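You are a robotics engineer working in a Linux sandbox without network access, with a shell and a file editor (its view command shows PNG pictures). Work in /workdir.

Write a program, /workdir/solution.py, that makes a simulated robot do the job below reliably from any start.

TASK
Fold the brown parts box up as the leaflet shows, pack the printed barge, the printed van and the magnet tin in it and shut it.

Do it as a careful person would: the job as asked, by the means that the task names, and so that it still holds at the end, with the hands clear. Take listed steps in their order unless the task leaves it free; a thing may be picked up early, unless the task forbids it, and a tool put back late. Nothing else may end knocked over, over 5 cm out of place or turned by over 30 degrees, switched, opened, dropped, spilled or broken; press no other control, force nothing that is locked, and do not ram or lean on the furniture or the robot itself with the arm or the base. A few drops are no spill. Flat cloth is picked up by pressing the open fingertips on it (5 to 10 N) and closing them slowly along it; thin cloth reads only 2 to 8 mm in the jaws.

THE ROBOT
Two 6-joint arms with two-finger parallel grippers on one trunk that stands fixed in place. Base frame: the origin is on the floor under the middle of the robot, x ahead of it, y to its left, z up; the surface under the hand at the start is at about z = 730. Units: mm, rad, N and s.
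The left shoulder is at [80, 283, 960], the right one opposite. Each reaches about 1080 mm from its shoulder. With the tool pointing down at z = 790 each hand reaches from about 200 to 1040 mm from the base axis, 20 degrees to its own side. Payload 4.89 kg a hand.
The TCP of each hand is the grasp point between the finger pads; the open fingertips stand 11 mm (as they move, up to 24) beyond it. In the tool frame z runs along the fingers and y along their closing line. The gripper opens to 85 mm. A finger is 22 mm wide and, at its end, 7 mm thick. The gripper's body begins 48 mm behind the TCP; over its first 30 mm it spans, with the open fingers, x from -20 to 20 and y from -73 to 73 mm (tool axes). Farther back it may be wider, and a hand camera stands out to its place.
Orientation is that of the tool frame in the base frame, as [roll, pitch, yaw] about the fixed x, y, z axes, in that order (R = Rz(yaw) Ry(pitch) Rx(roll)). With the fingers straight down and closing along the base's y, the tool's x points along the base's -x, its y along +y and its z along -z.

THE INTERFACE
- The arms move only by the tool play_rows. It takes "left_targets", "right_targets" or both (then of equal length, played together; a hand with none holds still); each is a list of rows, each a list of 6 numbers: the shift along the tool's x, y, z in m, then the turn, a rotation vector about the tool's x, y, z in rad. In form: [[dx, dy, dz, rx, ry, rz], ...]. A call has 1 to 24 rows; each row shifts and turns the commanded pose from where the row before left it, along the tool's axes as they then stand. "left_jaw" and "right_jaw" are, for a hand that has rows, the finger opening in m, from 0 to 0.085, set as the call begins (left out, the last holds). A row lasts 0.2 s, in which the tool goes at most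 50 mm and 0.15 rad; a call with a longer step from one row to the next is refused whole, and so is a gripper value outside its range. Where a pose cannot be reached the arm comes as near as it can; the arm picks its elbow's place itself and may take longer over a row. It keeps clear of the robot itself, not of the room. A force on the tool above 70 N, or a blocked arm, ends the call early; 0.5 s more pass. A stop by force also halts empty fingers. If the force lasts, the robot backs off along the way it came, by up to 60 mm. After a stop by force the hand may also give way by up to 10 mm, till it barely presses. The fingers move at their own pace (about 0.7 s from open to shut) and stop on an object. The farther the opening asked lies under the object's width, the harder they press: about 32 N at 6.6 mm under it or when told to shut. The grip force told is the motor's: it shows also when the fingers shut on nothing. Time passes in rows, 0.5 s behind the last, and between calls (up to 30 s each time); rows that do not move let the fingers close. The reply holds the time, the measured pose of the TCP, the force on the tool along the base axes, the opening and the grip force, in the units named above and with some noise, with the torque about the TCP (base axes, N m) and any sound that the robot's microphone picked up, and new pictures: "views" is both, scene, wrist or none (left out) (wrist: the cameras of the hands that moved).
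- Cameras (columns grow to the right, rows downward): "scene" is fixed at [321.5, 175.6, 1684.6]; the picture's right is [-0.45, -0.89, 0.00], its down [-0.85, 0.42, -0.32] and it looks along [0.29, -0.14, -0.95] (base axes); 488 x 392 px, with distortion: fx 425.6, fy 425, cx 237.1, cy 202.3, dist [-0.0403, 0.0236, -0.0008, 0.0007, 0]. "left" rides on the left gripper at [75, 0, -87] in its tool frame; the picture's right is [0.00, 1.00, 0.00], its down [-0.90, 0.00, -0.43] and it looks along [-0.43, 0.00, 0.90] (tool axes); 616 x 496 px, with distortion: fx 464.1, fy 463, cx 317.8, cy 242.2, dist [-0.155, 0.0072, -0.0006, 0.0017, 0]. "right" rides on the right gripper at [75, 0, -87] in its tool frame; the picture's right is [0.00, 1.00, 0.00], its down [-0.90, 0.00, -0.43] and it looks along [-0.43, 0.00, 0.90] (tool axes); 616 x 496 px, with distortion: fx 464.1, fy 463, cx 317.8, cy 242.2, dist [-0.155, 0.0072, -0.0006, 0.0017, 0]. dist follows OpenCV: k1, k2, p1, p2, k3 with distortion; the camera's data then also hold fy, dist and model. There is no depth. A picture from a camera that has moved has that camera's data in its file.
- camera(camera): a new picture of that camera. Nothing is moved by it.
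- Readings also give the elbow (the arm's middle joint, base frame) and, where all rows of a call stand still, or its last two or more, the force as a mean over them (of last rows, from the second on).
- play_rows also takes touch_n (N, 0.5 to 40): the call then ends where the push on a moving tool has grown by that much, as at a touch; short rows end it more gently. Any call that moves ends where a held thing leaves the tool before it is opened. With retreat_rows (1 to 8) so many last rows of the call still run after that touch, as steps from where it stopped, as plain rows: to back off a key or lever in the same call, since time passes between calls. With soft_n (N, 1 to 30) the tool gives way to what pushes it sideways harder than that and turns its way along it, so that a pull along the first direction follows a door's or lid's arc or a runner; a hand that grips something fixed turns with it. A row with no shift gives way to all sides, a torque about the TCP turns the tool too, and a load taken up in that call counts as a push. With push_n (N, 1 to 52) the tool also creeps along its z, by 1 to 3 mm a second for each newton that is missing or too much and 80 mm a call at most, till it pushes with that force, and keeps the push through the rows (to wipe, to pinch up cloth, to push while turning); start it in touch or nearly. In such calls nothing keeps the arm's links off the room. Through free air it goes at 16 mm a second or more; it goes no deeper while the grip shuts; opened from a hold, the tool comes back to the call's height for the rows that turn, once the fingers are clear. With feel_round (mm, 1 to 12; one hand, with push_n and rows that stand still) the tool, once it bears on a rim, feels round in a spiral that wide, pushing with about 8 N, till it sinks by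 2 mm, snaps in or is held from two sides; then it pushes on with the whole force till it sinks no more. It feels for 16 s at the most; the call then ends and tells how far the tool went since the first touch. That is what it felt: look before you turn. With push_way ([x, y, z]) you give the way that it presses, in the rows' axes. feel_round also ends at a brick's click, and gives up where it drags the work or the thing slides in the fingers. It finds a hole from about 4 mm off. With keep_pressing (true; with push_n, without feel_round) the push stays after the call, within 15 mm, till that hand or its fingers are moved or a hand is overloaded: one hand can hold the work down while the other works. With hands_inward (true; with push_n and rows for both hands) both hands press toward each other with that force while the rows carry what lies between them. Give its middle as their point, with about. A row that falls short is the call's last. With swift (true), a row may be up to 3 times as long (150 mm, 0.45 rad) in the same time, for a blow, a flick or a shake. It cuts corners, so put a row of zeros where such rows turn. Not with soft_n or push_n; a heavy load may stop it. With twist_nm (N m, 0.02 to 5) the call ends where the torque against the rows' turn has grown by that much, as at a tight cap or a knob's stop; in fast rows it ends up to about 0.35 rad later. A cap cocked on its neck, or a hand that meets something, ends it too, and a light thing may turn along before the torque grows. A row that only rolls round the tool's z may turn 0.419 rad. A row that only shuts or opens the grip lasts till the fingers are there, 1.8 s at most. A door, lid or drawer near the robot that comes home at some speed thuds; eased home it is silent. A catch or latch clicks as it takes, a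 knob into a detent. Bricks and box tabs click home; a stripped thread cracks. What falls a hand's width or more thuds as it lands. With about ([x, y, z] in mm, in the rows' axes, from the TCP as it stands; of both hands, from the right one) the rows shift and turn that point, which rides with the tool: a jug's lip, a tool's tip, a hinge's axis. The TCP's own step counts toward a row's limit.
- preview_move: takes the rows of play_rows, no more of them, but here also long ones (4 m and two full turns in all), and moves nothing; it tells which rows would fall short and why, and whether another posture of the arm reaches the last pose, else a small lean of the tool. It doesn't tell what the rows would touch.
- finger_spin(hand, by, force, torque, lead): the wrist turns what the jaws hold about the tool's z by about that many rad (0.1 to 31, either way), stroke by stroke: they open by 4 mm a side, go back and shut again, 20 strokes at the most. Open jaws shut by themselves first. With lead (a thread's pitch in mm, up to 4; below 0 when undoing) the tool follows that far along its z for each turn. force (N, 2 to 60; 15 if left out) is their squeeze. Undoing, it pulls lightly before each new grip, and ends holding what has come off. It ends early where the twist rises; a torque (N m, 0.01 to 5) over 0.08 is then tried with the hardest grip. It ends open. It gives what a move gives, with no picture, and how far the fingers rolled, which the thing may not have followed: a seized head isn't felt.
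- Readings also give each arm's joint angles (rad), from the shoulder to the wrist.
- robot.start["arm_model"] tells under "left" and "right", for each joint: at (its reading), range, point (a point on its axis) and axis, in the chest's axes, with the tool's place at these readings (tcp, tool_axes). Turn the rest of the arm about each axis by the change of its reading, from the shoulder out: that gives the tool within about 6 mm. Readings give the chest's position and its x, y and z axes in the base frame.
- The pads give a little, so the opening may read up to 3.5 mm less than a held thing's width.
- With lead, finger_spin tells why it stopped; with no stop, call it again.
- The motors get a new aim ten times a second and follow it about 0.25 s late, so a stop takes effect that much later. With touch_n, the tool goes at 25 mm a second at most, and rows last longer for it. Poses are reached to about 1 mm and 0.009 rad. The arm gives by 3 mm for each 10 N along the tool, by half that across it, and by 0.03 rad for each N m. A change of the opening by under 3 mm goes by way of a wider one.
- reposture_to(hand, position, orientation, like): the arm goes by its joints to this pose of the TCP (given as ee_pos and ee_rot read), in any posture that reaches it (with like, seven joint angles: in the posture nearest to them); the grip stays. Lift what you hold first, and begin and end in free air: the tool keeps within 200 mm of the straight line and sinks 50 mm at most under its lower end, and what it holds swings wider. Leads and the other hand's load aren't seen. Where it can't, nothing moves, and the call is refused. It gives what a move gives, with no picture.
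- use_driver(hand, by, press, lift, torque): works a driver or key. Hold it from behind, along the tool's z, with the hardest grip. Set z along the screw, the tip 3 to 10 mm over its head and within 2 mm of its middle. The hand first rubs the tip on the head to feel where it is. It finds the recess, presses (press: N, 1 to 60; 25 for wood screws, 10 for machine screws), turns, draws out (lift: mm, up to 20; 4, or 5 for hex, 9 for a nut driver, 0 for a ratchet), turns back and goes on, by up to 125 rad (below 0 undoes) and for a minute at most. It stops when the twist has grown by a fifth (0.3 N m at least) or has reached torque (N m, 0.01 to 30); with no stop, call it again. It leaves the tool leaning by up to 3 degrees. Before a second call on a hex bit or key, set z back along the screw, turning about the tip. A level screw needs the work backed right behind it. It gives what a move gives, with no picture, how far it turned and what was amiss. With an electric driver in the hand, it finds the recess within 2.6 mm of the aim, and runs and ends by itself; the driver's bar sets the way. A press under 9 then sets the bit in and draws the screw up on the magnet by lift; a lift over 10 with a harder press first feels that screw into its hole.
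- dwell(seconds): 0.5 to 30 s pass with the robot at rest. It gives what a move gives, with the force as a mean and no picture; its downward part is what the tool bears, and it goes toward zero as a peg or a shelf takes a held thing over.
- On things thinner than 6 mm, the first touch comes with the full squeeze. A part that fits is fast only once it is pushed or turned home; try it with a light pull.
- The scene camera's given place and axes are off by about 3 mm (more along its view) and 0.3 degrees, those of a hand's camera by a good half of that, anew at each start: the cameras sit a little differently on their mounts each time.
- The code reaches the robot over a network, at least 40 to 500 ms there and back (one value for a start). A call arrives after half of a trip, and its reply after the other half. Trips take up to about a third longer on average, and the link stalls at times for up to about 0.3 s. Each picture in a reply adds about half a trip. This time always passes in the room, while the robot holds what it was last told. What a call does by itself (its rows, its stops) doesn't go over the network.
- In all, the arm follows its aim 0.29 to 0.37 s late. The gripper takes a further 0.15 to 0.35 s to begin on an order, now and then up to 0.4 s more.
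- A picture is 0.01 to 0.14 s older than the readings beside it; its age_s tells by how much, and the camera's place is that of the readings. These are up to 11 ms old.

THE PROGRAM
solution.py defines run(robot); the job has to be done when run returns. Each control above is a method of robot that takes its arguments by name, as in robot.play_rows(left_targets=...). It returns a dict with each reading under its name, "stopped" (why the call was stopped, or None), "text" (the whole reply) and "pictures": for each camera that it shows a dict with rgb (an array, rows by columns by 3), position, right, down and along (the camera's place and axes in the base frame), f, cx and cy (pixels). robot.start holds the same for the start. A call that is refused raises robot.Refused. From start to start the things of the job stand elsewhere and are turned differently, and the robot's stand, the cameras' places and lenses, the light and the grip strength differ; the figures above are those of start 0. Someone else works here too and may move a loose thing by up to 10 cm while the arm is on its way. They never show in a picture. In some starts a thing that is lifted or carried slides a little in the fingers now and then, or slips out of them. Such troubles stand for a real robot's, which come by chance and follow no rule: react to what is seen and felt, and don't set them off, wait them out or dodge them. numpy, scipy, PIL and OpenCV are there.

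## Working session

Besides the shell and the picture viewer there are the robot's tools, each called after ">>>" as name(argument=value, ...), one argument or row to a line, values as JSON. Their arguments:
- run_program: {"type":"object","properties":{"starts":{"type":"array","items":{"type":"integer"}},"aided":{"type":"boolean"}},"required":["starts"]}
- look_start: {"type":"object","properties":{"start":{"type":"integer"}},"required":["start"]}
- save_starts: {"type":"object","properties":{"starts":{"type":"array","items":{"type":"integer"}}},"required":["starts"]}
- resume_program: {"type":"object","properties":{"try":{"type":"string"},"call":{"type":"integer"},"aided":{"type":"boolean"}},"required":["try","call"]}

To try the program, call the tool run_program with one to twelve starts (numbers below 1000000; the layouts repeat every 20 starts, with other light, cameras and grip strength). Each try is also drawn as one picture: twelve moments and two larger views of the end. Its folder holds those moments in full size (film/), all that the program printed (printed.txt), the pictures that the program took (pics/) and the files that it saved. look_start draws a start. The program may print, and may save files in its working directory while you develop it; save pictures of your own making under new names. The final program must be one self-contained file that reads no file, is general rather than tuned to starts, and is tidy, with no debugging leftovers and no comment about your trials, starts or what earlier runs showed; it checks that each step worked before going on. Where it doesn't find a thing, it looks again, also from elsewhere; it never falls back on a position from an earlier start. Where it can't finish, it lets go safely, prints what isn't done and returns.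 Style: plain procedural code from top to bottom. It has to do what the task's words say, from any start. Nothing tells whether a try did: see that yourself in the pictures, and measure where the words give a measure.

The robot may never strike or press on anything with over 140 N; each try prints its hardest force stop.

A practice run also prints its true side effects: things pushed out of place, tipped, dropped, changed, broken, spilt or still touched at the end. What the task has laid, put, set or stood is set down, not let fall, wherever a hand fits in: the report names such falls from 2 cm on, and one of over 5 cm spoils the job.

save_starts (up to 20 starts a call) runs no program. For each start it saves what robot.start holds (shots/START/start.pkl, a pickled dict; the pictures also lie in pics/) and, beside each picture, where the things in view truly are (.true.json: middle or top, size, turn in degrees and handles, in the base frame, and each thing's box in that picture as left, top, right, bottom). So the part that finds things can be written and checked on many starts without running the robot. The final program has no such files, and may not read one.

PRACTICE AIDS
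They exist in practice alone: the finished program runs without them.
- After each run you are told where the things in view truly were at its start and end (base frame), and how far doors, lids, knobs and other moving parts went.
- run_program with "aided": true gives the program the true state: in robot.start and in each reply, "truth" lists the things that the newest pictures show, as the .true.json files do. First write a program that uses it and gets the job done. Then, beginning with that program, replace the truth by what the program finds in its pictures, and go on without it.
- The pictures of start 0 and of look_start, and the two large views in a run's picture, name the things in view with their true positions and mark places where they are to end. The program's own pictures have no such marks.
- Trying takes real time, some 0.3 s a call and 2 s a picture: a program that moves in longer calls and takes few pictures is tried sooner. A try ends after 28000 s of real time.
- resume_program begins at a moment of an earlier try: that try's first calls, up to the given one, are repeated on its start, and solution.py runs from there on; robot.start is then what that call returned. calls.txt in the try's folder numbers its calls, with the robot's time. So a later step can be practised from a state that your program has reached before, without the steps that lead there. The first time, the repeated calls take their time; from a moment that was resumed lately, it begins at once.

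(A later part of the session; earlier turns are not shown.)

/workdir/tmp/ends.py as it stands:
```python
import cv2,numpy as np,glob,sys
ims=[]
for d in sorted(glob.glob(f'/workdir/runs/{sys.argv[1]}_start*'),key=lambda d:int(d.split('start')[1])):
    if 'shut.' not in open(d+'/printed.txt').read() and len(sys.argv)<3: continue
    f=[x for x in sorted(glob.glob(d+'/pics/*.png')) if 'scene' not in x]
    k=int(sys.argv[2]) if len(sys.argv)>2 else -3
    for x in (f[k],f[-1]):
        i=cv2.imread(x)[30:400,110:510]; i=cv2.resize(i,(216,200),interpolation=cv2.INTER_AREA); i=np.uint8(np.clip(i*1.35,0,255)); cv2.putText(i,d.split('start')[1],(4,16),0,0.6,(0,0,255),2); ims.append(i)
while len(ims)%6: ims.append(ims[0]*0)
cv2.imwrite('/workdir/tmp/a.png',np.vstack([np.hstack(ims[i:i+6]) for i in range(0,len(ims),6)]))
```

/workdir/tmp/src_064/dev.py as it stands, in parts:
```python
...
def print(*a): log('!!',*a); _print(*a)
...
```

>>> run_program(
  starts=[212,215,202,205,208,210,211,214,216,217,203,219],
  aided=false,
)

```text
start 212: the program ran to its end; ended at 1207 s after 466 calls; force stops 0; side effects: none; picture: runs/064_start212/film.png
truly, at the start (base frame, mm): brown parts box middle [596.0, -115.0, 731.0], turned -58.0 degrees; printed barge middle [523.0, 88.0, 739.0], turned -174.0 degrees; brown parts box inside top [597.0, -114.0, 733.0], turned -58.0 degrees; printed van middle [730.0, -356.0, 739.0], turned -114.0 degrees; magnet tin middle [819.0, -185.0, 738.0], turned 2.0 degrees; brown parts box left back ear middle [611.0, 17.0, 731.0], turned to 0.0 degrees (shut 90.0, open 0.0); brown parts box left side middle [541.0, -27.0, 731.0], turned to 0.0 degrees (shut 90.0, open 0.0); brown parts box left lid wing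 middle [687.0, 52.0, 731.0], turned to 0.0 degrees (shut 90.0, open 0.0); brown parts box left front ear middle [467.0, -73.0, 731.0], turned to -0.0 degrees (shut 90.0, open 0.0); brown parts box back wall middle [667.0, -70.0, 731.0], turned to -0.0 degrees (shut 90.0, open 0.0); brown parts box lid middle [734.0, -28.0, 731.0], turned to -0.0 degrees (shut 90.0, open 0.0); parts box leaflet middle [868.0, 148.0, 863.0], turned -46.0 degrees; brown parts box front wall middle [525.0, -160.0, 731.0], turned to -0.0 degrees (shut 90.0, open 0.0); brown parts box right front ear middle [578.0, -249.0, 731.0], turned to -0.0 degrees (shut 90.0, open 0.0); brown parts box lid flap middle [797.0, 11.0, 731.0], turned to 0.0 degrees (shut 90.0, open 0.0); brown parts box wall top middle [503.0, -174.0, 731.0], turned to -0.0 degrees (shut 90.0, open 0.0)
truly, at the end (base frame, mm): brown parts box middle [536.0, -181.0, 731.0], turned -40.0 degrees; printed barge middle [507.0, -158.0, 742.0], turned 50.0 degrees; brown parts box inside top [537.0, -180.0, 733.0], turned -40.0 degrees; printed van middle [545.0, -206.0, 742.0], turned 138.0 degrees; magnet tin middle [574.0, -179.0, 741.0], turned -40.0 degrees
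truly, parts that move: brown parts box left back ear turns from 90 (shut) to 0 (open) degrees: 0 at the start, -51.3 to 164.9 on the way, 89.4 at the end; brown parts box left side turns from 90 (shut) to 0 (open) degrees: 0 at the start, 0 to 152.4 on the way, 91.3 at the end; brown parts box left lid wing turns from 90 (shut) to 0 (open) degrees: 0 at the start, 0 to 167.9 on the way, 96.6 at the end; brown parts box left front ear turns from 90 (shut) to 0 (open) degrees: -0 at the start, -51.3 to 165.4 on the way, 89.6 at the end; brown parts box back wall turns from 90 (shut) to 0 (open) degrees: -0 at the start, -0.6 to 90.6 on the way, 87.2 at the end; brown parts box lid turns from 90 (shut) to 0 (open) degrees: -0 at the start, -0.2 to 92.5 on the way, 92.5 at the end; brown parts box front wall turns from 90 (shut) to 0 (open) degrees: -0 at the start, -0.1 to 90.8 on the way, 89.4 at the end; brown parts box right front ear turns from 90 (shut) to 0 (open) degrees: -0 at the start, -31.6 to 159.5 on the way, 89.6 at the end
The box is folded, packed and shut.

start 215: the program ran to its end; ended at 1441 s after 594 calls; force stops 0; side effects: none; picture: runs/064_start215/film.png
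truly, at the start (base frame, mm): brown parts box middle [337.0, -354.0, 731.0], turned -52.0 degrees; printed barge middle [416.0, -125.0, 739.0], turned -141.0 degrees; brown parts box inside top [339.0, -353.0, 733.0], turned -52.0 degrees; printed van middle [516.0, -637.0, 739.0], turned -128.0 degrees; magnet tin middle [344.0, -623.0, 738.0], turned -78.0 degrees; yellow tray middle [405.0, -825.0, 742.0], turned -90.0 degrees; thumb nut middle [433.0, -989.0, 832.0], turned -90.0 degrees; brown parts box left lid wing middle [411.0, -178.0, 731.0], turned to 0.0 degrees (shut 90.0, open 0.0); brown parts box lid flap middle [525.0, -207.0, 731.0], turned to 0.0 degrees (shut 90.0, open 0.0); brown parts box lid middle [466.0, -253.0, 731.0], turned to -0.0 degrees (shut 90.0, open 0.0); vat frame middle [433.0, -1075.0, 809.0], turned -90.0 degrees; brown parts box left back ear middle [339.0, -220.0, 731.0], turned to 0.0 degrees (shut 90.0, open 0.0); new film middle [423.0, -1075.0, 800.0], turned -90.0 degrees; brown parts box back wall middle [404.0, -302.0, 731.0], turned to -0.0 degrees (shut 90.0, open 0.0); small printer middle [455.0, -1075.0, 837.0], turned -90.0 degrees; brown parts box right front ear middle [333.0, -489.0, 731.0], turned to -0.0 degrees (shut 90.0, open 0.0)
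truly, at the end (base frame, mm): brown parts box middle [389.0, -426.0, 731.0], turned -34.0 degrees; printed barge middle [360.0, -396.0, 742.0], turned -125.0 degrees; brown parts box inside top [390.0, -424.0, 733.0], turned -34.0 degrees; printed van middle [405.0, -453.0, 742.0], turned -34.0 degrees; magnet tin middle [425.0, -418.0, 741.0], turned -34.0 degrees; yellow tray middle [405.0, -825.0, 742.0], turned -90.0 degrees; thumb nut middle [433.0, -989.0, 832.0], turned -90.0 degrees
truly, parts that move: brown parts box left lid wing turns from 90 (shut) to 0 (open) degrees: 0 at the start, 0 to 166.9 on the way, 95.3 at the end; brown parts box lid flap turns from 90 (shut) to 0 (open) degrees: 0 at the start, 0 to 104.6 on the way, 84.6 at the end; brown parts box lid turns from 90 (shut) to 0 (open) degrees: -0 at the start, -0.3 to 94.8 on the way, 94.8 at the end; brown parts box left back ear turns from 90 (shut) to 0 (open) degrees: 0 at the start, -58.9 to 160 on the way, 89.4 at the end; brown parts box back wall turns from 90 (shut) to 0 (open) degrees: -0 at the start, -0.3 to 90.6 on the way, 87.4 at the end; brown parts box right front ear turns from 90 (shut) to 0 (open) degrees: -0 at the start, -56.3 to 159.6 on the way, 89.6 at the end; brown parts box inner wall turns from 90 (shut) to 0 (open) degrees: 0 at the start, 0 to 139.4 on the way, 87.2 at the end; brown parts box right side turns from 90 (shut) to 0 (open) degrees: 0 at the start, 0 to 153.8 on the way, 89.8 at the end
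pack: the fingers missed the barge
The box is folded, packed and shut.

start 202: the program ran to its end; ended at 1207 s after 516 calls; force stops 0; side effects: none; picture: runs/064_start202/film.png
truly, at the start (base frame, mm): brown parts box middle [553.0, -80.0, 731.0], turned -48.0 degrees; printed barge middle [508.0, 214.0, 739.0], turned -103.0 degrees; brown parts box inside top [554.0, -78.0, 733.0], turned -48.0 degrees; printed van middle [780.0, -126.0, 739.0], turned -110.0 degrees; magnet tin middle [693.0, -239.0, 738.0], turned -47.0 degrees; parts box leaflet middle [777.0, 238.0, 863.0], turned -31.0 degrees; brown parts box left lid wing middle [614.0, 101.0, 731.0], turned to 0.0 degrees (shut 90.0, open 0.0); brown parts box lid flap middle [730.0, 79.0, 731.0], turned to 0.0 degrees (shut 90.0, open 0.0); brown parts box lid middle [675.0, 29.0, 731.0], turned to -0.0 degrees (shut 90.0, open 0.0); brown parts box left back ear middle [546.0, 54.0, 731.0], turned to 0.0 degrees (shut 90.0, open 0.0); brown parts box back wall middle [616.0, -23.0, 731.0], turned to -0.0 degrees (shut 90.0, open 0.0); brown parts box right front ear middle [558.0, -215.0, 731.0], turned to -0.0 degrees (shut 90.0, open 0.0); brown parts box right lid wing middle [739.0, -39.0, 731.0], turned to 0.0 degrees (shut 90.0, open 0.0); brown parts box left side middle [484.0, -2.0, 731.0], turned to 0.0 degrees (shut 90.0, open 0.0); brown parts box right side middle [623.0, -157.0, 731.0], turned to 0.0 degrees (shut 90.0, open 0.0); brown parts box right back ear middle [685.0, -101.0, 731.0], turned to 0.0 degrees (shut 90.0, open 0.0)
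truly, at the end (base frame, mm): brown parts box middle [531.0, -74.0, 731.0], turned -68.0 degrees; printed barge middle [517.0, -37.0, 742.0], turned 23.0 degrees; brown parts box inside top [532.0, -74.0, 733.0], turned -68.0 degrees; printed van middle [527.0, -103.0, 742.0], turned 112.0 degrees; magnet tin middle [565.0, -89.0, 741.0], turned -67.0 degrees
truly, parts that move: brown parts box left lid wing turns from 90 (shut) to 0 (open) degrees: 0 at the start, 0 to 165.9 on the way, 94.9 at the end; brown parts box lid flap turns from 90 (shut) to 0 (open) degrees: 0 at the start, 0 to 107.7 on the way, 85.6 at the end; brown parts box lid turns from 90 (shut) to 0 (open) degrees: -0 at the start, -0.2 to 94 on the way, 94 at the end; brown parts box left back ear turns from 90 (shut) to 0 (open) degrees: 0 at the start, -56.4 to 163.8 on the way, 89.4 at the end; brown parts box back wall turns from 90 (shut) to 0 (open) degrees: -0 at the start, -0.2 to 90.6 on the way, 87.3 at the end; brown parts box right front ear turns from 90 (shut) to 0 (open) degrees: -0 at the start, -54.5 to 160.7 on the way, 89.6 at the end; brown parts box right lid wing turns from 90 (shut) to 0 (open) degrees: 0 at the start, 0 to 167.9 on the way, 95.9 at the end; brown parts box left side turns from 90 (shut) to 0 (open) degrees: 0 at the start, 0 to 153.8 on the way, 90.8 at the end
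pack: the barge slipped out of the fingers
The box is folded, packed and shut.

start 205: the program ran to its end; ended at 1318 s after 485 calls; force stops 0; side effects: none; picture: runs/064_start205/film.png
truly, at the start (base frame, mm): brown parts box middle [593.0, 63.0, 731.0], turned -80.0 degrees; printed barge middle [465.0, 215.0, 739.0], turned -133.0 degrees; brown parts box inside top [594.0, 64.0, 733.0], turned -80.0 degrees; printed van middle [744.0, -90.0, 739.0], turned 139.0 degrees; magnet tin middle [872.0, -106.0, 738.0], turned 98.0 degrees; parts box leaflet middle [856.0, 361.0, 863.0], turned -48.0 degrees; brown parts box left back ear middle [658.0, 180.0, 731.0], turned to 0.0 degrees (shut 90.0, open 0.0); brown parts box left side middle [576.0, 166.0, 731.0], turned to 0.0 degrees (shut 90.0, open 0.0); brown parts box left lid wing middle [741.0, 183.0, 731.0], turned to 0.0 degrees (shut 90.0, open 0.0); brown parts box left front ear middle [490.0, 152.0, 731.0], turned to -0.0 degrees (shut 90.0, open 0.0); brown parts box right side middle [610.0, -39.0, 731.0], turned to 0.0 degrees (shut 90.0, open 0.0); brown parts box right front ear middle [524.0, -54.0, 731.0], turned to -0.0 degrees (shut 90.0, open 0.0); brown parts box back wall middle [676.0, 77.0, 731.0], turned to -0.0 degrees (shut 90.0, open 0.0); brown parts box right back ear middle [692.0, -25.0, 731.0], turned to 0.0 degrees (shut 90.0, open 0.0); brown parts box lid middle [754.0, 90.0, 731.0], turned to -0.0 degrees (shut 90.0, open 0.0); brown parts box front wall middle [510.0, 49.0, 731.0], turned to -0.0 degrees (shut 90.0, open 0.0)
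truly, at the end (base frame, mm): brown parts box middle [537.0, 60.0, 731.0], turned -79.0 degrees; brown parts box inside top [539.0, 60.0, 733.0], turned -79.0 degrees
truly, parts that move: brown parts box left back ear turns from 90 (shut) to 0 (open) degrees: 0 at the start, -59.9 to 160.1 on the way, 89.4 at the end; brown parts box left side turns from 90 (shut) to 0 (open) degrees: 0 at the start, 0 to 154.9 on the way, 90.9 at the end; brown parts box left lid wing turns from 90 (shut) to 0 (open) degrees: 0 at the start, 0 to 171.6 on the way, 98.8 at the end; brown parts box left front ear turns from 90 (shut) to 0 (open) degrees: -0 at the start, -59.9 to 161 on the way, 89.6 at the end; brown parts box right side turns from 90 (shut) to 0 (open) degrees: 0 at the start, 0 to 154.2 on the way, 90.9 at the end; brown parts box right front ear turns from 90 (shut) to 0 (open) degrees: -0 at the start, -57.6 to 158 on the way, 89.6 at the end; brown parts box back wall turns from 90 (shut) to 0 (open) degrees: -0 at the start, -0.2 to 90.6 on the way, 87.3 at the end; brown parts box right back ear turns from 90 (shut) to 0 (open) degrees: 0 at the start, -57.5 to 163.7 on the way, 89.4 at the end
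pack: the fingers missed the barge
The box is folded, packed and shut.

start 208: the program ran to its end; ended at 1072 s after 454 calls; force stops 0; side effects: none; picture: runs/064_start208/film.png
truly, at the start (base frame, mm): brown parts box middle [626.0, -57.0, 731.0], turned -31.0 degrees; printed barge middle [440.0, 83.0, 739.0], turned -97.0 degrees; brown parts box inside top [627.0, -55.0, 733.0], turned -31.0 degrees; printed van middle [789.0, -259.0, 739.0], turned -179.0 degrees; magnet tin middle [808.0, -132.0, 738.0], turned -107.0 degrees; brown parts box left lid wing middle [631.0, 133.0, 731.0], turned to 0.0 degrees (shut 90.0, open 0.0); brown parts box lid flap middle [749.0, 147.0, 731.0], turned to 0.0 degrees (shut 90.0, open 0.0); brown parts box lid middle [710.0, 83.0, 731.0], turned to -0.0 degrees (shut 90.0, open 0.0); brown parts box left back ear middle [580.0, 68.0, 731.0], turned to 0.0 degrees (shut 90.0, open 0.0); parts box leaflet middle [903.0, 242.0, 863.0], turned -48.0 degrees; brown parts box back wall middle [670.0, 15.0, 731.0], turned to -0.0 degrees (shut 90.0, open 0.0); brown parts box right lid wing middle [792.0, 37.0, 731.0], turned to 0.0 degrees (shut 90.0, open 0.0); brown parts box left side middle [537.0, -3.0, 731.0], turned to 0.0 degrees (shut 90.0, open 0.0); brown parts box inner wall middle [557.0, -173.0, 731.0], turned to 0.0 degrees (shut 90.0, open 0.0); brown parts box right back ear middle [759.0, -39.0, 731.0], turned to 0.0 degrees (shut 90.0, open 0.0); brown parts box wall top middle [570.0, -151.0, 731.0], turned to -0.0 degrees (shut 90.0, open 0.0)
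truly, at the end (base frame, mm): brown parts box middle [579.0, -84.0, 731.0], turned -32.0 degrees; printed barge middle [549.0, -60.0, 742.0], turned -122.0 degrees; brown parts box inside top [580.0, -83.0, 733.0], turned -32.0 degrees; printed van middle [591.0, -112.0, 742.0], turned 148.0 degrees; magnet tin middle [616.0, -78.0, 741.0], turned -32.0 degrees
truly, parts that move: brown parts box left lid wing turns from 90 (shut) to 0 (open) degrees: 0 at the start, 0 to 167.5 on the way, 95.8 at the end; brown parts box lid flap turns from 90 (shut) to 0 (open) degrees: 0 at the start, 0 to 104.2 on the way, 85 at the end; brown parts box lid turns from 90 (shut) to 0 (open) degrees: -0 at the start, -0.2 to 94.4 on the way, 94.4 at the end; brown parts box left back ear turns from 90 (shut) to 0 (open) degrees: 0 at the start, -44.5 to 163 on the way, 89.4 at the end; brown parts box back wall turns from 90 (shut) to 0 (open) degrees: -0 at the start, -0.2 to 90.6 on the way, 87.3 at the end; brown parts box right lid wing turns from 90 (shut) to 0 (open) degrees: 0 at the start, 0 to 169.4 on the way, 96.6 at the end; brown parts box left side turns from 90 (shut) to 0 (open) degrees: 0 at the start, 0 to 150.6 on the way, 90.8 at the end; brown parts box inner wall turns from 90 (shut) to 0 (open) degrees: 0 at the start, 0 to 137.3 on the way, 87.6 at the end
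The box is folded, packed and shut.

start 210: the program ran to its end; ended at 1322 s after 495 calls; force stops 0; side effects: none; picture: runs/064_start210/film.png
truly, at the start (base frame, mm): brown parts box middle [593.0, 105.0, 731.0], turned 13.0 degrees; printed barge middle [396.0, 168.0, 739.0], turned -114.0 degrees; brown parts box inside top [593.0, 106.0, 733.0], turned 13.0 degrees; printed van middle [754.0, -138.0, 739.0], turned 134.0 degrees; magnet tin middle [766.0, -24.0, 738.0], turned 137.0 degrees; brown parts box inner wall middle [624.0, -28.0, 731.0], turned to 0.0 degrees (shut 90.0, open 0.0); brown parts box left front ear middle [512.0, -4.0, 731.0], turned to -0.0 degrees (shut 90.0, open 0.0); parts box leaflet middle [857.0, 328.0, 863.0], turned -49.0 degrees; brown parts box wall top middle [619.0, -3.0, 731.0], turned to -0.0 degrees (shut 90.0, open 0.0); brown parts box right lid wing middle [647.0, 287.0, 731.0], turned to 0.0 degrees (shut 90.0, open 0.0); brown parts box front wall middle [613.0, 22.0, 731.0], turned to -0.0 degrees (shut 90.0, open 0.0); brown parts box lid flap middle [539.0, 336.0, 731.0], turned to 0.0 degrees (shut 90.0, open 0.0); brown parts box lid middle [556.0, 264.0, 731.0], turned to -0.0 degrees (shut 90.0, open 0.0); brown parts box right back ear middle [676.0, 210.0, 731.0], turned to 0.0 degrees (shut 90.0, open 0.0); brown parts box left side middle [492.0, 81.0, 731.0], turned to 0.0 degrees (shut 90.0, open 0.0); brown parts box right front ear middle [715.0, 44.0, 731.0], turned to -0.0 degrees (shut 90.0, open 0.0)
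truly, at the end (base frame, mm): brown parts box inside top [618.0, 4.0, 733.0], turned 11.0 degrees
truly, parts that move: brown parts box inner wall turns from 90 (shut) to 0 (open) degrees: 0 at the start, 0 to 135.3 on the way, 86.8 at the end; brown parts box left front ear turns from 90 (shut) to 0 (open) degrees: -0 at the start, -44.7 to 159.7 on the way, 89.6 at the end; brown parts box wall top turns from 90 (shut) to 0 (open) degrees: -0 at the start, -0 to 95.1 on the way, 92.3 at the end; brown parts box right lid wing turns from 90 (shut) to 0 (open) degrees: 0 at the start, 0 to 170 on the way, 98.1 at the end; brown parts box front wall turns from 90 (shut) to 0 (open) degrees: -0 at the start, -0.2 to 90.8 on the way, 89.4 at the end; brown parts box lid flap turns from 90 (shut) to 0 (open) degrees: 0 at the start, 0 to 111.7 on the way, 85.8 at the end; brown parts box lid turns from 90 (shut) to 0 (open) degrees: -0 at the start, -0.2 to 93.7 on the way, 93.7 at the end; brown parts box right back ear turns from 90 (shut) to 0 (open) degrees: 0 at the start, -46 to 163 on the way, 89.4 at the end
pack: the fingers missed the van
The box is folded, packed and shut.

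start 211: the program ran to its end; ended at 1238 s after 517 calls; force stops 0; side effects: none; picture: runs/064_start211/film.png
truly, at the start (base frame, mm): brown parts box middle [629.0, 71.0, 731.0], turned -70.0 degrees; printed barge middle [549.0, 279.0, 739.0], turned -166.0 degrees; brown parts box inside top [631.0, 72.0, 733.0], turned -70.0 degrees; printed van middle [761.0, -141.0, 739.0], turned 179.0 degrees; magnet tin middle [927.0, -118.0, 738.0], turned -22.0 degrees; brown parts box left side middle [594.0, 169.0, 731.0], turned to 0.0 degrees (shut 90.0, open 0.0); brown parts box left back ear middle [673.0, 197.0, 731.0], turned to 0.0 degrees (shut 90.0, open 0.0); brown parts box left front ear middle [513.0, 140.0, 731.0], turned to -0.0 degrees (shut 90.0, open 0.0); brown parts box left lid wing middle [754.0, 215.0, 731.0], turned to 0.0 degrees (shut 90.0, open 0.0); brown parts box right front ear middle [583.0, -56.0, 731.0], turned to -0.0 degrees (shut 90.0, open 0.0); brown parts box back wall middle [709.0, 100.0, 731.0], turned to -0.0 degrees (shut 90.0, open 0.0); brown parts box front wall middle [550.0, 43.0, 731.0], turned to -0.0 degrees (shut 90.0, open 0.0); brown parts box right side middle [665.0, -27.0, 731.0], turned to 0.0 degrees (shut 90.0, open 0.0); brown parts box wall top middle [526.0, 34.0, 731.0], turned to -0.0 degrees (shut 90.0, open 0.0); brown parts box inner wall middle [502.0, 26.0, 731.0], turned to 0.0 degrees (shut 90.0, open 0.0); brown parts box lid middle [783.0, 126.0, 731.0], turned to -0.0 degrees (shut 90.0, open 0.0)
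truly, at the end (base frame, mm): brown parts box middle [558.0, 24.0, 731.0], turned -69.0 degrees; brown parts box inside top [560.0, 25.0, 733.0], turned -69.0 degrees
truly, parts that move: brown parts box left side turns from 90 (shut) to 0 (open) degrees: 0 at the start, 0 to 152.3 on the way, 90.9 at the end; brown parts box left back ear turns from 90 (shut) to 0 (open) degrees: 0 at the start, -51.1 to 162.4 on the way, 89.4 at the end; brown parts box left front ear turns from 90 (shut) to 0 (open) degrees: -0 at the start, -51.2 to 163.3 on the way, 89.6 at the end; brown parts box left lid wing turns from 90 (shut) to 0 (open) degrees: 0 at the start, 0 to 167.9 on the way, 95.8 at the end; brown parts box right front ear turns from 90 (shut) to 0 (open) degrees: -0 at the start, -54.3 to 164.6 on the way, 89.6 at the end; brown parts box back wall turns from 90 (shut) to 0 (open) degrees: -0 at the start, -0.2 to 90.6 on the way, 87.3 at the end; brown parts box front wall turns from 90 (shut) to 0 (open) degrees: -0 at the start, -0.2 to 90.8 on the way, 89.4 at the end; brown parts box right side turns from 90 (shut) to 0 (open) degrees: 0 at the start, 0 to 153.2 on the way, 91.3 at the end
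pack: the van slipped out of the fingers
pack: the tin slipped out of the fingers
pack: the tin slipped out of the fingers
The box is folded, packed and shut.

start 214: the program ran to its end; ended at 1316 s after 479 calls; force stops 0; side effects: none; picture: runs/064_start214/film.png
truly, at the start (base frame, mm): brown parts box middle [711.0, -56.0, 731.0], turned -74.0 degrees; printed barge middle [633.0, 169.0, 739.0], turned -128.0 degrees; brown parts box inside top [712.0, -55.0, 733.0], turned -74.0 degrees; printed van middle [1000.0, -129.0, 739.0], turned 139.0 degrees; magnet tin middle [837.0, -254.0, 738.0], turned -71.0 degrees; brown parts box left side middle [682.0, 44.0, 731.0], turned to 0.0 degrees (shut 90.0, open 0.0); brown parts box left front ear middle [598.0, 20.0, 731.0], turned to -0.0 degrees (shut 90.0, open 0.0); brown parts box left back ear middle [762.0, 67.0, 731.0], turned to 0.0 degrees (shut 90.0, open 0.0); brown parts box right front ear middle [657.0, -180.0, 731.0], turned to -0.0 degrees (shut 90.0, open 0.0); brown parts box left lid wing middle [844.0, 81.0, 731.0], turned to 0.0 degrees (shut 90.0, open 0.0); brown parts box inner wall middle [581.0, -94.0, 731.0], turned to 0.0 degrees (shut 90.0, open 0.0); brown parts box wall top middle [605.0, -87.0, 731.0], turned to -0.0 degrees (shut 90.0, open 0.0); brown parts box front wall middle [630.0, -79.0, 731.0], turned to -0.0 degrees (shut 90.0, open 0.0); parts box leaflet middle [958.0, 199.0, 863.0], turned -46.0 degrees; brown parts box back wall middle [792.0, -32.0, 731.0], turned to -0.0 degrees (shut 90.0, open 0.0); brown parts box right side middle [740.0, -156.0, 731.0], turned to 0.0 degrees (shut 90.0, open 0.0)
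truly, at the end (base frame, mm): brown parts box middle [580.0, -101.0, 731.0], turned -58.0 degrees; printed barge middle [563.0, -62.0, 742.0], turned -148.0 degrees; brown parts box inside top [581.0, -100.0, 733.0], turned -58.0 degrees; printed van middle [580.0, -129.0, 742.0], turned 124.0 degrees; magnet tin middle [616.0, -110.0, 741.0], turned -57.0 degrees
truly, parts that move: brown parts box left side turns from 90 (shut) to 0 (open) degrees: 0 at the start, 0 to 154.1 on the way, 89.9 at the end; brown parts box left front ear turns from 90 (shut) to 0 (open) degrees: -0 at the start, -57.3 to 159.6 on the way, 89.6 at the end; brown parts box left back ear turns from 90 (shut) to 0 (open) degrees: 0 at the start, -57.3 to 160 on the way, 89.4 at the end; brown parts box right front ear turns from 90 (shut) to 0 (open) degrees: -0 at the start, -56 to 161.1 on the way, 89.6 at the end; brown parts box left lid wing turns from 90 (shut) to 0 (open) degrees: 0 at the start, 0 to 170.3 on the way, 98.2 at the end; brown parts box inner wall turns from 90 (shut) to 0 (open) degrees: 0 at the start, 0 to 137.7 on the way, 88.2 at the end; brown parts box wall top turns from 90 (shut) to 0 (open) degrees: -0 at the start, -0 to 93.9 on the way, 90.9 at the end; brown parts box front wall turns from 90 (shut) to 0 (open) degrees: -0 at the start, -0.2 to 90.9 on the way, 89.4 at the end
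The box is folded, packed and shut.

start 216: the program ran to its end; ended at 1142 s after 471 calls; force stops 0; side effects: none; picture: runs/064_start216/film.png
truly, at the start (base frame, mm): brown parts box middle [603.0, -90.0, 731.0], turned -48.0 degrees; printed barge middle [492.0, 122.0, 739.0], turned 179.0 degrees; brown parts box inside top [604.0, -89.0, 733.0], turned -48.0 degrees; printed van middle [893.0, -56.0, 739.0], turned 131.0 degrees; magnet tin middle [806.0, -162.0, 738.0], turned 145.0 degrees; brown parts box right front ear middle [608.0, -226.0, 731.0], turned to -0.0 degrees (shut 90.0, open 0.0); brown parts box inner wall middle [502.0, -181.0, 731.0], turned to -0.0 degrees (shut 90.0, open 0.0); parts box leaflet middle [909.0, 229.0, 863.0], turned -46.0 degrees; brown parts box wall top middle [521.0, -164.0, 731.0], turned to -0.0 degrees (shut 90.0, open 0.0); brown parts box front wall middle [540.0, -147.0, 731.0], turned to -0.0 degrees (shut 90.0, open 0.0); brown parts box left lid wing middle [664.0, 90.0, 731.0], turned to 0.0 degrees (shut 90.0, open 0.0); brown parts box right side middle [672.0, -168.0, 731.0], turned to 0.0 degrees (shut 90.0, open 0.0); brown parts box left back ear middle [596.0, 43.0, 731.0], turned to 0.0 degrees (shut 90.0, open 0.0); brown parts box lid flap middle [780.0, 68.0, 731.0], turned to 0.0 degrees (shut 90.0, open 0.0); brown parts box right back ear middle [735.0, -112.0, 731.0], turned to 0.0 degrees (shut 90.0, open 0.0); brown parts box left front ear middle [469.0, -71.0, 731.0], turned to -0.0 degrees (shut 90.0, open 0.0)
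truly, at the end (base frame, mm): brown parts box middle [576.0, -95.0, 731.0], turned -49.0 degrees; printed barge middle [552.0, -64.0, 742.0], turned -139.0 degrees; brown parts box inside top [577.0, -94.0, 733.0], turned -49.0 degrees; printed van middle [583.0, -123.0, 742.0], turned 132.0 degrees; magnet tin middle [615.0, -98.0, 741.0], turned 131.0 degrees
truly, parts that move: brown parts box right front ear turns from 90 (shut) to 0 (open) degrees: -0 at the start, -59.5 to 162.1 on the way, 89.6 at the end; brown parts box inner wall turns from 90 (shut) to 0 (open) degrees: -0 at the start, -0 to 139.6 on the way, 88.8 at the end; brown parts box wall top turns from 90 (shut) to 0 (open) degrees: -0 at the start, -0 to 93.4 on the way, 90.3 at the end; brown parts box front wall turns from 90 (shut) to 0 (open) degrees: -0 at the start, -0.3 to 90.8 on the way, 89.4 at the end; brown parts box left lid wing turns from 90 (shut) to 0 (open) degrees: 0 at the start, 0 to 168.2 on the way, 96.2 at the end; brown parts box right side turns from 90 (shut) to 0 (open) degrees: 0 at the start, 0 to 154.8 on the way, 90.7 at the end; brown parts box left back ear turns from 90 (shut) to 0 (open) degrees: 0 at the start, -58.3 to 160.1 on the way, 89.4 at the end; brown parts box lid flap turns from 90 (shut) to 0 (open) degrees: 0 at the start, 0 to 110.7 on the way, 86.5 at the end
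The box is folded, packed and shut.

start 217: the program ran to its end; ended at 1119 s after 479 calls; force stops 0; side effects: none; picture: runs/064_start217/film.png
truly, at the start (base frame, mm): brown parts box middle [555.0, -34.0, 731.0], turned -37.0 degrees; printed barge middle [416.0, 135.0, 739.0], turned -168.0 degrees; brown parts box inside top [556.0, -32.0, 733.0], turned -37.0 degrees; printed van middle [740.0, -65.0, 739.0], turned -167.0 degrees; magnet tin middle [818.0, 21.0, 738.0], turned -101.0 degrees; parts box leaflet middle [873.0, 267.0, 863.0], turned -48.0 degrees; brown parts box lid flap middle [700.0, 155.0, 731.0], turned to 0.0 degrees (shut 90.0, open 0.0); brown parts box left lid wing middle [582.0, 155.0, 731.0], turned to 0.0 degrees (shut 90.0, open 0.0); brown parts box lid middle [654.0, 96.0, 731.0], turned to -0.0 degrees (shut 90.0, open 0.0); brown parts box right front ear middle [585.0, -166.0, 731.0], turned to -0.0 degrees (shut 90.0, open 0.0); brown parts box left back ear middle [523.0, 96.0, 731.0], turned to 0.0 degrees (shut 90.0, open 0.0); brown parts box right side middle [638.0, -97.0, 731.0], turned to 0.0 degrees (shut 90.0, open 0.0); brown parts box right lid wing middle [730.0, 41.0, 731.0], turned to 0.0 degrees (shut 90.0, open 0.0); brown parts box back wall middle [606.0, 33.0, 731.0], turned to -0.0 degrees (shut 90.0, open 0.0); brown parts box wall top middle [489.0, -121.0, 731.0], turned to -0.0 degrees (shut 90.0, open 0.0); brown parts box inner wall middle [473.0, -142.0, 731.0], turned to -0.0 degrees (shut 90.0, open 0.0)
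truly, at the end (base frame, mm): brown parts box middle [535.0, -54.0, 731.0], turned -38.0 degrees; printed barge middle [509.0, -27.0, 742.0], turned -128.0 degrees; brown parts box inside top [536.0, -52.0, 733.0], turned -38.0 degrees; printed van middle [546.0, -81.0, 742.0], turned 142.0 degrees; magnet tin middle [575.0, -51.0, 741.0], turned -38.0 degrees
truly, parts that move: brown parts box lid flap turns from 90 (shut) to 0 (open) degrees: 0 at the start, 0 to 104.2 on the way, 85.2 at the end; brown parts box left lid wing turns from 90 (shut) to 0 (open) degrees: 0 at the start, 0 to 167.6 on the way, 95.9 at the end; brown parts box lid turns from 90 (shut) to 0 (open) degrees: -0 at the start, -0.2 to 94.3 on the way, 94.3 at the end; brown parts box right front ear turns from 90 (shut) to 0 (open) degrees: -0 at the start, -44.8 to 162.8 on the way, 89.6 at the end; brown parts box left back ear turns from 90 (shut) to 0 (open) degrees: 0 at the start, -65 to 161.2 on the way, 89.4 at the end; brown parts box right side turns from 90 (shut) to 0 (open) degrees: 0 at the start, 0 to 150.7 on the way, 89.6 at the end; brown parts box right lid wing turns from 90 (shut) to 0 (open) degrees: 0 at the start, 0 to 167.1 on the way, 95.2 at the end; brown parts box back wall turns from 90 (shut) to 0 (open) degrees: -0 at the start, -0.3 to 90.6 on the way, 87.3 at the end
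The box is folded, packed and shut.

start 203: the program ran to its end; ended at 1335 s after 537 calls; force stops 1, the hardest at 70 N; side effects: none; picture: runs/064_start203/film.png
truly, at the start (base frame, mm): brown parts box middle [586.0, 196.0, 731.0], turned 136.0 degrees; printed barge middle [324.0, 181.0, 739.0], turned 177.0 degrees; brown parts box inside top [585.0, 195.0, 733.0], turned 136.0 degrees; printed van middle [803.0, -25.0, 739.0], turned -148.0 degrees; magnet tin middle [677.0, -3.0, 738.0], turned -104.0 degrees; brown parts box right front ear middle [571.0, 331.0, 731.0], turned to -0.0 degrees (shut 90.0, open 0.0); brown parts box right side middle [511.0, 268.0, 731.0], turned to 0.0 degrees (shut 90.0, open 0.0); brown parts box front wall middle [644.0, 257.0, 731.0], turned to -0.0 degrees (shut 90.0, open 0.0); brown parts box wall top middle [662.0, 276.0, 731.0], turned to -0.0 degrees (shut 90.0, open 0.0); brown parts box inner wall middle [680.0, 295.0, 731.0], turned to 0.0 degrees (shut 90.0, open 0.0); brown parts box left lid wing middle [540.0, 11.0, 731.0], turned to 0.0 degrees (shut 90.0, open 0.0); parts box leaflet middle [813.0, 381.0, 863.0], turned -46.0 degrees; yellow tray middle [940.0, -226.0, 742.0], turned -45.0 degrees; brown parts box left back ear middle [604.0, 64.0, 731.0], turned to 0.0 degrees (shut 90.0, open 0.0); brown parts box right back ear middle [453.0, 207.0, 731.0], turned to 0.0 degrees (shut 90.0, open 0.0); brown parts box back wall middle [528.0, 135.0, 731.0], turned to -0.0 degrees (shut 90.0, open 0.0)
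truly, at the end (base frame, mm): brown parts box middle [560.0, 245.0, 731.0], turned 155.0 degrees; brown parts box inside top [560.0, 244.0, 733.0], turned 155.0 degrees
truly, parts that move: brown parts box right front ear turns from 90 (shut) to 0 (open) degrees: -0 at the start, -53.5 to 158.7 on the way, 89.6 at the end; brown parts box right side turns from 90 (shut) to 0 (open) degrees: 0 at the start, 0 to 153 on the way, 89.8 at the end; brown parts box front wall turns from 90 (shut) to 0 (open) degrees: -0 at the start, -0.2 to 90.6 on the way, 89.4 at the end; brown parts box wall top turns from 90 (shut) to 0 (open) degrees: -0 at the start, -0 to 97.9 on the way, 93.9 at the end; brown parts box inner wall turns from 90 (shut) to 0 (open) degrees: 0 at the start, 0 to 102 on the way, 85.2 at the end; brown parts box left lid wing turns from 90 (shut) to 0 (open) degrees: 0 at the start, 0 to 168.6 on the way, 96.3 at the end; brown parts box left back ear turns from 90 (shut) to 0 (open) degrees: 0 at the start, -61.2 to 158.1 on the way, 89.4 at the end; brown parts box right back ear turns from 90 (shut) to 0 (open) degrees: 0 at the start, -53.4 to 163 on the way, 89.4 at the end
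fold_wing: stopped in row 4 (left hand): the force on the tool passed its limit at 70 N (the readings are from after the stop); the commanded pose is now the measured one
The box is folded, packed and shut.

start 219: the program ran to its end; ended at 1302 s after 500 calls; force stops 0; side effects: none; picture: runs/064_start219/film.png
truly, at the start (base frame, mm): brown parts box middle [726.0, 23.0, 731.0], turned 53.0 degrees; printed barge middle [433.0, 63.0, 739.0], turned -16.0 degrees; brown parts box inside top [725.0, 24.0, 733.0], turned 53.0 degrees; printed van middle [821.0, -201.0, 739.0], turned -77.0 degrees; magnet tin middle [701.0, -188.0, 738.0], turned 65.0 degrees; brown parts box lid flap middle [535.0, 165.0, 731.0], turned to 0.0 degrees (shut 90.0, open 0.0); brown parts box lid middle [595.0, 120.0, 731.0], turned to -0.0 degrees (shut 90.0, open 0.0); brown parts box left front ear middle [734.0, -112.0, 731.0], turned to -0.0 degrees (shut 90.0, open 0.0); brown parts box left lid wing middle [537.0, 47.0, 731.0], turned to 0.0 degrees (shut 90.0, open 0.0); brown parts box right lid wing middle [649.0, 197.0, 731.0], turned to 0.0 degrees (shut 90.0, open 0.0); brown parts box left side middle [664.0, -60.0, 731.0], turned to 0.0 degrees (shut 90.0, open 0.0); brown parts box back wall middle [659.0, 73.0, 731.0], turned to -0.0 degrees (shut 90.0, open 0.0); brown parts box left back ear middle [597.0, -11.0, 731.0], turned to 0.0 degrees (shut 90.0, open 0.0); brown parts box right back ear middle [721.0, 157.0, 731.0], turned to 0.0 degrees (shut 90.0, open 0.0); brown parts box front wall middle [794.0, -27.0, 731.0], turned to -0.0 degrees (shut 90.0, open 0.0); brown parts box wall top middle [815.0, -42.0, 731.0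], turned to -0.0 degrees (shut 90.0, open 0.0)
truly, at the end (base frame, mm): brown parts box middle [680.0, 29.0, 731.0], turned 50.0 degrees; brown parts box inside top [679.0, 30.0, 733.0], turned 50.0 degrees
truly, parts that move: brown parts box lid flap turns from 90 (shut) to 0 (open) degrees: 0 at the start, 0 to 113.4 on the way, 85.8 at the end; brown parts box lid turns from 90 (shut) to 0 (open) degrees: -0 at the start, -0.2 to 93.8 on the way, 93.8 at the end; brown parts box left front ear turns from 90 (shut) to 0 (open) degrees: -0 at the start, -39.5 to 164.4 on the way, 89.6 at the end; brown parts box left lid wing turns from 90 (shut) to 0 (open) degrees: 0 at the start, 0 to 166.1 on the way, 95.4 at the end; brown parts box right lid wing turns from 90 (shut) to 0 (open) degrees: 0 at the start, 0 to 170.3 on the way, 97.8 at the end; brown parts box left side turns from 90 (shut) to 0 (open) degrees: 0 at the start, 0 to 149.3 on the way, 90.4 at the end; brown parts box back wall turns from 90 (shut) to 0 (open) degrees: -0 at the start, -0.4 to 90.6 on the way, 87.3 at the end; brown parts box left back ear turns from 90 (shut) to 0 (open) degrees: 0 at the start, -39.4 to 165.5 on the way, 89.4 at the end
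The box is folded, packed and shut.
```

```bash
cd /workdir; python3 tmp/ends.py 064; for s in 203 215 205 210; do echo == $s; cat runs/064_start$s/printed.txt; done
```

```text
== 203
fold_wing: stopped in row 4 (left hand): the force on the tool passed its limit at 70 N (the readings are from after the stop); the commanded pose is now the measured one
The box is folded, packed and shut.
== 215
pack: the fingers missed the barge
The box is folded, packed and shut.
== 205
pack: the fingers missed the barge
The box is folded, packed and shut.
== 210
pack: the fingers missed the van
The box is folded, packed and shut.
```

View /workdir/tmp/a.png

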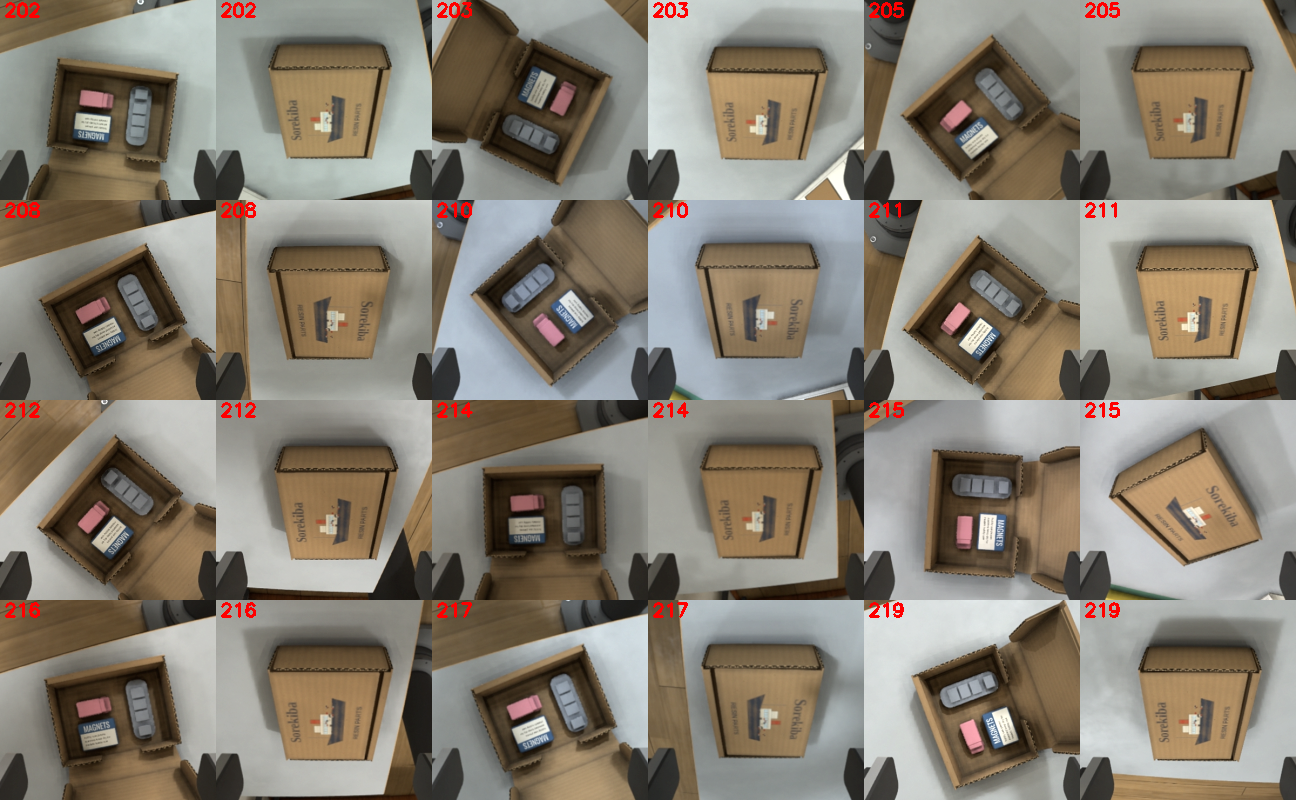

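View /workdir/runs/064_start203/film.png

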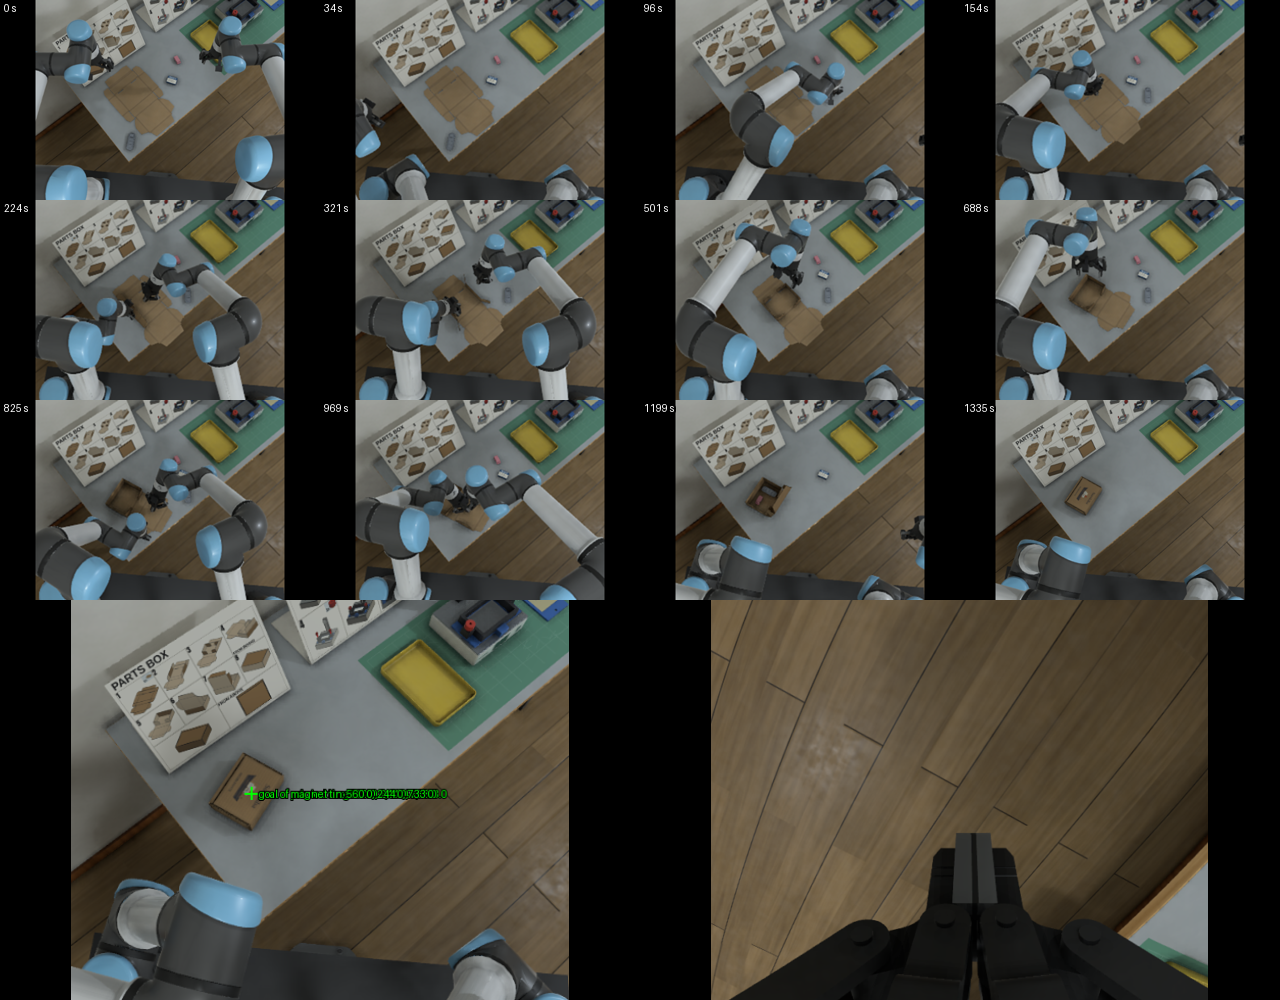

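```bash
cd /workdir && for s in 203 205 210 215; do echo == $s; ls runs/064_start$s/pics/*.png | sed 's/.*\///;s/.png//' | tr '\n' ' '; echo; done; awk '$2>770 && $2<900' runs/064_start203/calls.txt | tr '\n' ';'; python3 - <<'EOF'
import glob,cv2,numpy as np
rows=[]
for s in (205,210,215):
    f=sorted(glob.glob(f'/workdir/runs/064_start{s}/pics/*.png'))
    k=[i for i,x in enumerate(f) if 'scene' in x and int(x.split('/')[-1][:3])>200]
    print(s,[f[i].split('/')[-1] for i in k])
    i=k[0]
    sel=[f[i-2],f[i-1],f[i],f[i+1],f[i+2]]
    row=[]
    for x in sel:
        im=cv2.resize(cv2.imread(x),(280,225),interpolation=cv2.INTER_AREA); cv2.putText(im,f'{s} '+x.split('/')[-1][:-4],(4,16),0,0.55,(0,0,255),2); row.append(im)
    rows.append(np.hstack(row))
cv2.imwrite('/workdir/tmp/b.png',np.vstack(rows))
EOF
```

```text
== 203
000_left 000_right 000_scene 009_scene 012_left 018_left 026_right 030_scene 034_left 064_left 080_left 094_left 123_left 132_right 160_left 172_left 200_left 208_right 236_left 248_left 298_left 318_left 330_left 341_left 357_scene 360_left 370_left 397_left 405_right 430_left 439_right 458_left 468_right 494_left 499_right 518_left 523_right 540_left 543_left 557_left 567_right 590_left 
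== 205
000_left 000_right 000_scene 009_scene 013_left 018_left 028_right 033_scene 044_left 055_right 087_left 100_left 128_left 138_right 166_left 177_left 206_left 215_right 261_left 272_left 275_left 288_left 297_right 324_left 334_left 360_left 371_left 391_left 401_left 428_left 433_right 452_left 455_left 465_scene 468_left 471_left 484_left 490_right 504_left 515_left 539_left 
== 210
000_left 000_right 000_scene 009_scene 013_left 018_left 027_right 031_scene 042_left 077_left 087_right 118_left 130_left 158_left 168_right 196_left 204_right 270_left 283_left 295_left 322_left 330_right 357_left 367_left 387_left 398_left 427_left 432_right 442_scene 445_left 450_right 470_left 473_left 488_left 494_right 515_left 525_left 551_left 
== 215
000_left 000_right 000_scene 008_scene 011_right 017_right 028_left 033_scene 037_right 041_right 081_right 104_right 125_right 139_right 153_right 165_right 192_right 200_left 228_right 240_right 267_right 275_left 302_right 315_right 362_right 376_right 389_right 401_right 427_right 437_left 463_right 472_left 493_right 502_left 532_right 535_right 551_right 554_right 566_scene 569_right 572_right 575_right 591_right 594_right 611_right 620_left 646_right 
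307 773.5 s play_rows;308 773.6 s preview_move;309 779.2 s play_rows;310 782.3 s play_rows;311 782.4 s camera;312 782.8 s preview_move;313 787.7 s play_rows;314 787.8 s camera;315 793.7 s preview_move;316 798.6 s play_rows;317 798.7 s preview_move;318 804.5 s play_rows;319 807.6 s play_rows;320 810.9 s play_rows;321 812.2 s play_rows;322 812.4 s preview_move;323 817.1 s play_rows;324 817.2 s camera;325 817.6 s preview_move;326 820.1 s play_rows;327 822.2 s play_rows;328 824.9 s play_rows;329 825.8 s play_rows;330 828.1 s play_rows;331 829.6 s play_rows;332 833.5 s play_rows;333 835.2 s play_rows;334 836.5 s play_rows;335 838.2 s play_rows;336 843.8 s play_rows;337 846.1 s play_rows;338 848.7 s dwell;339 853.2 s play_rows;340 855.5 s play_rows;341 857.9 s play_rows;342 859.4 s play_rows;343 861.7 s play_rows;344 861.8 s preview_move;345 867.3 s play_rows;346 870.5 s play_rows;347 870.6 s preview_move;348 873.9 s play_rows;349 874.1 s camera;350 876.3 s preview_move;351 879.8 s play_rows;352 883.1 s play_rows;353 884.4 s play_rows;354 884.6 s preview_move;355 890.1 s play_rows;356 893.0 s play_rows;357 893.1 s camera;358 893.5 s preview_move;359 896.0 s play_rows;360 898.1 s play_rows;205 ['465_scene.png']
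210 ['442_scene.png']
215 ['566_scene.png']
```

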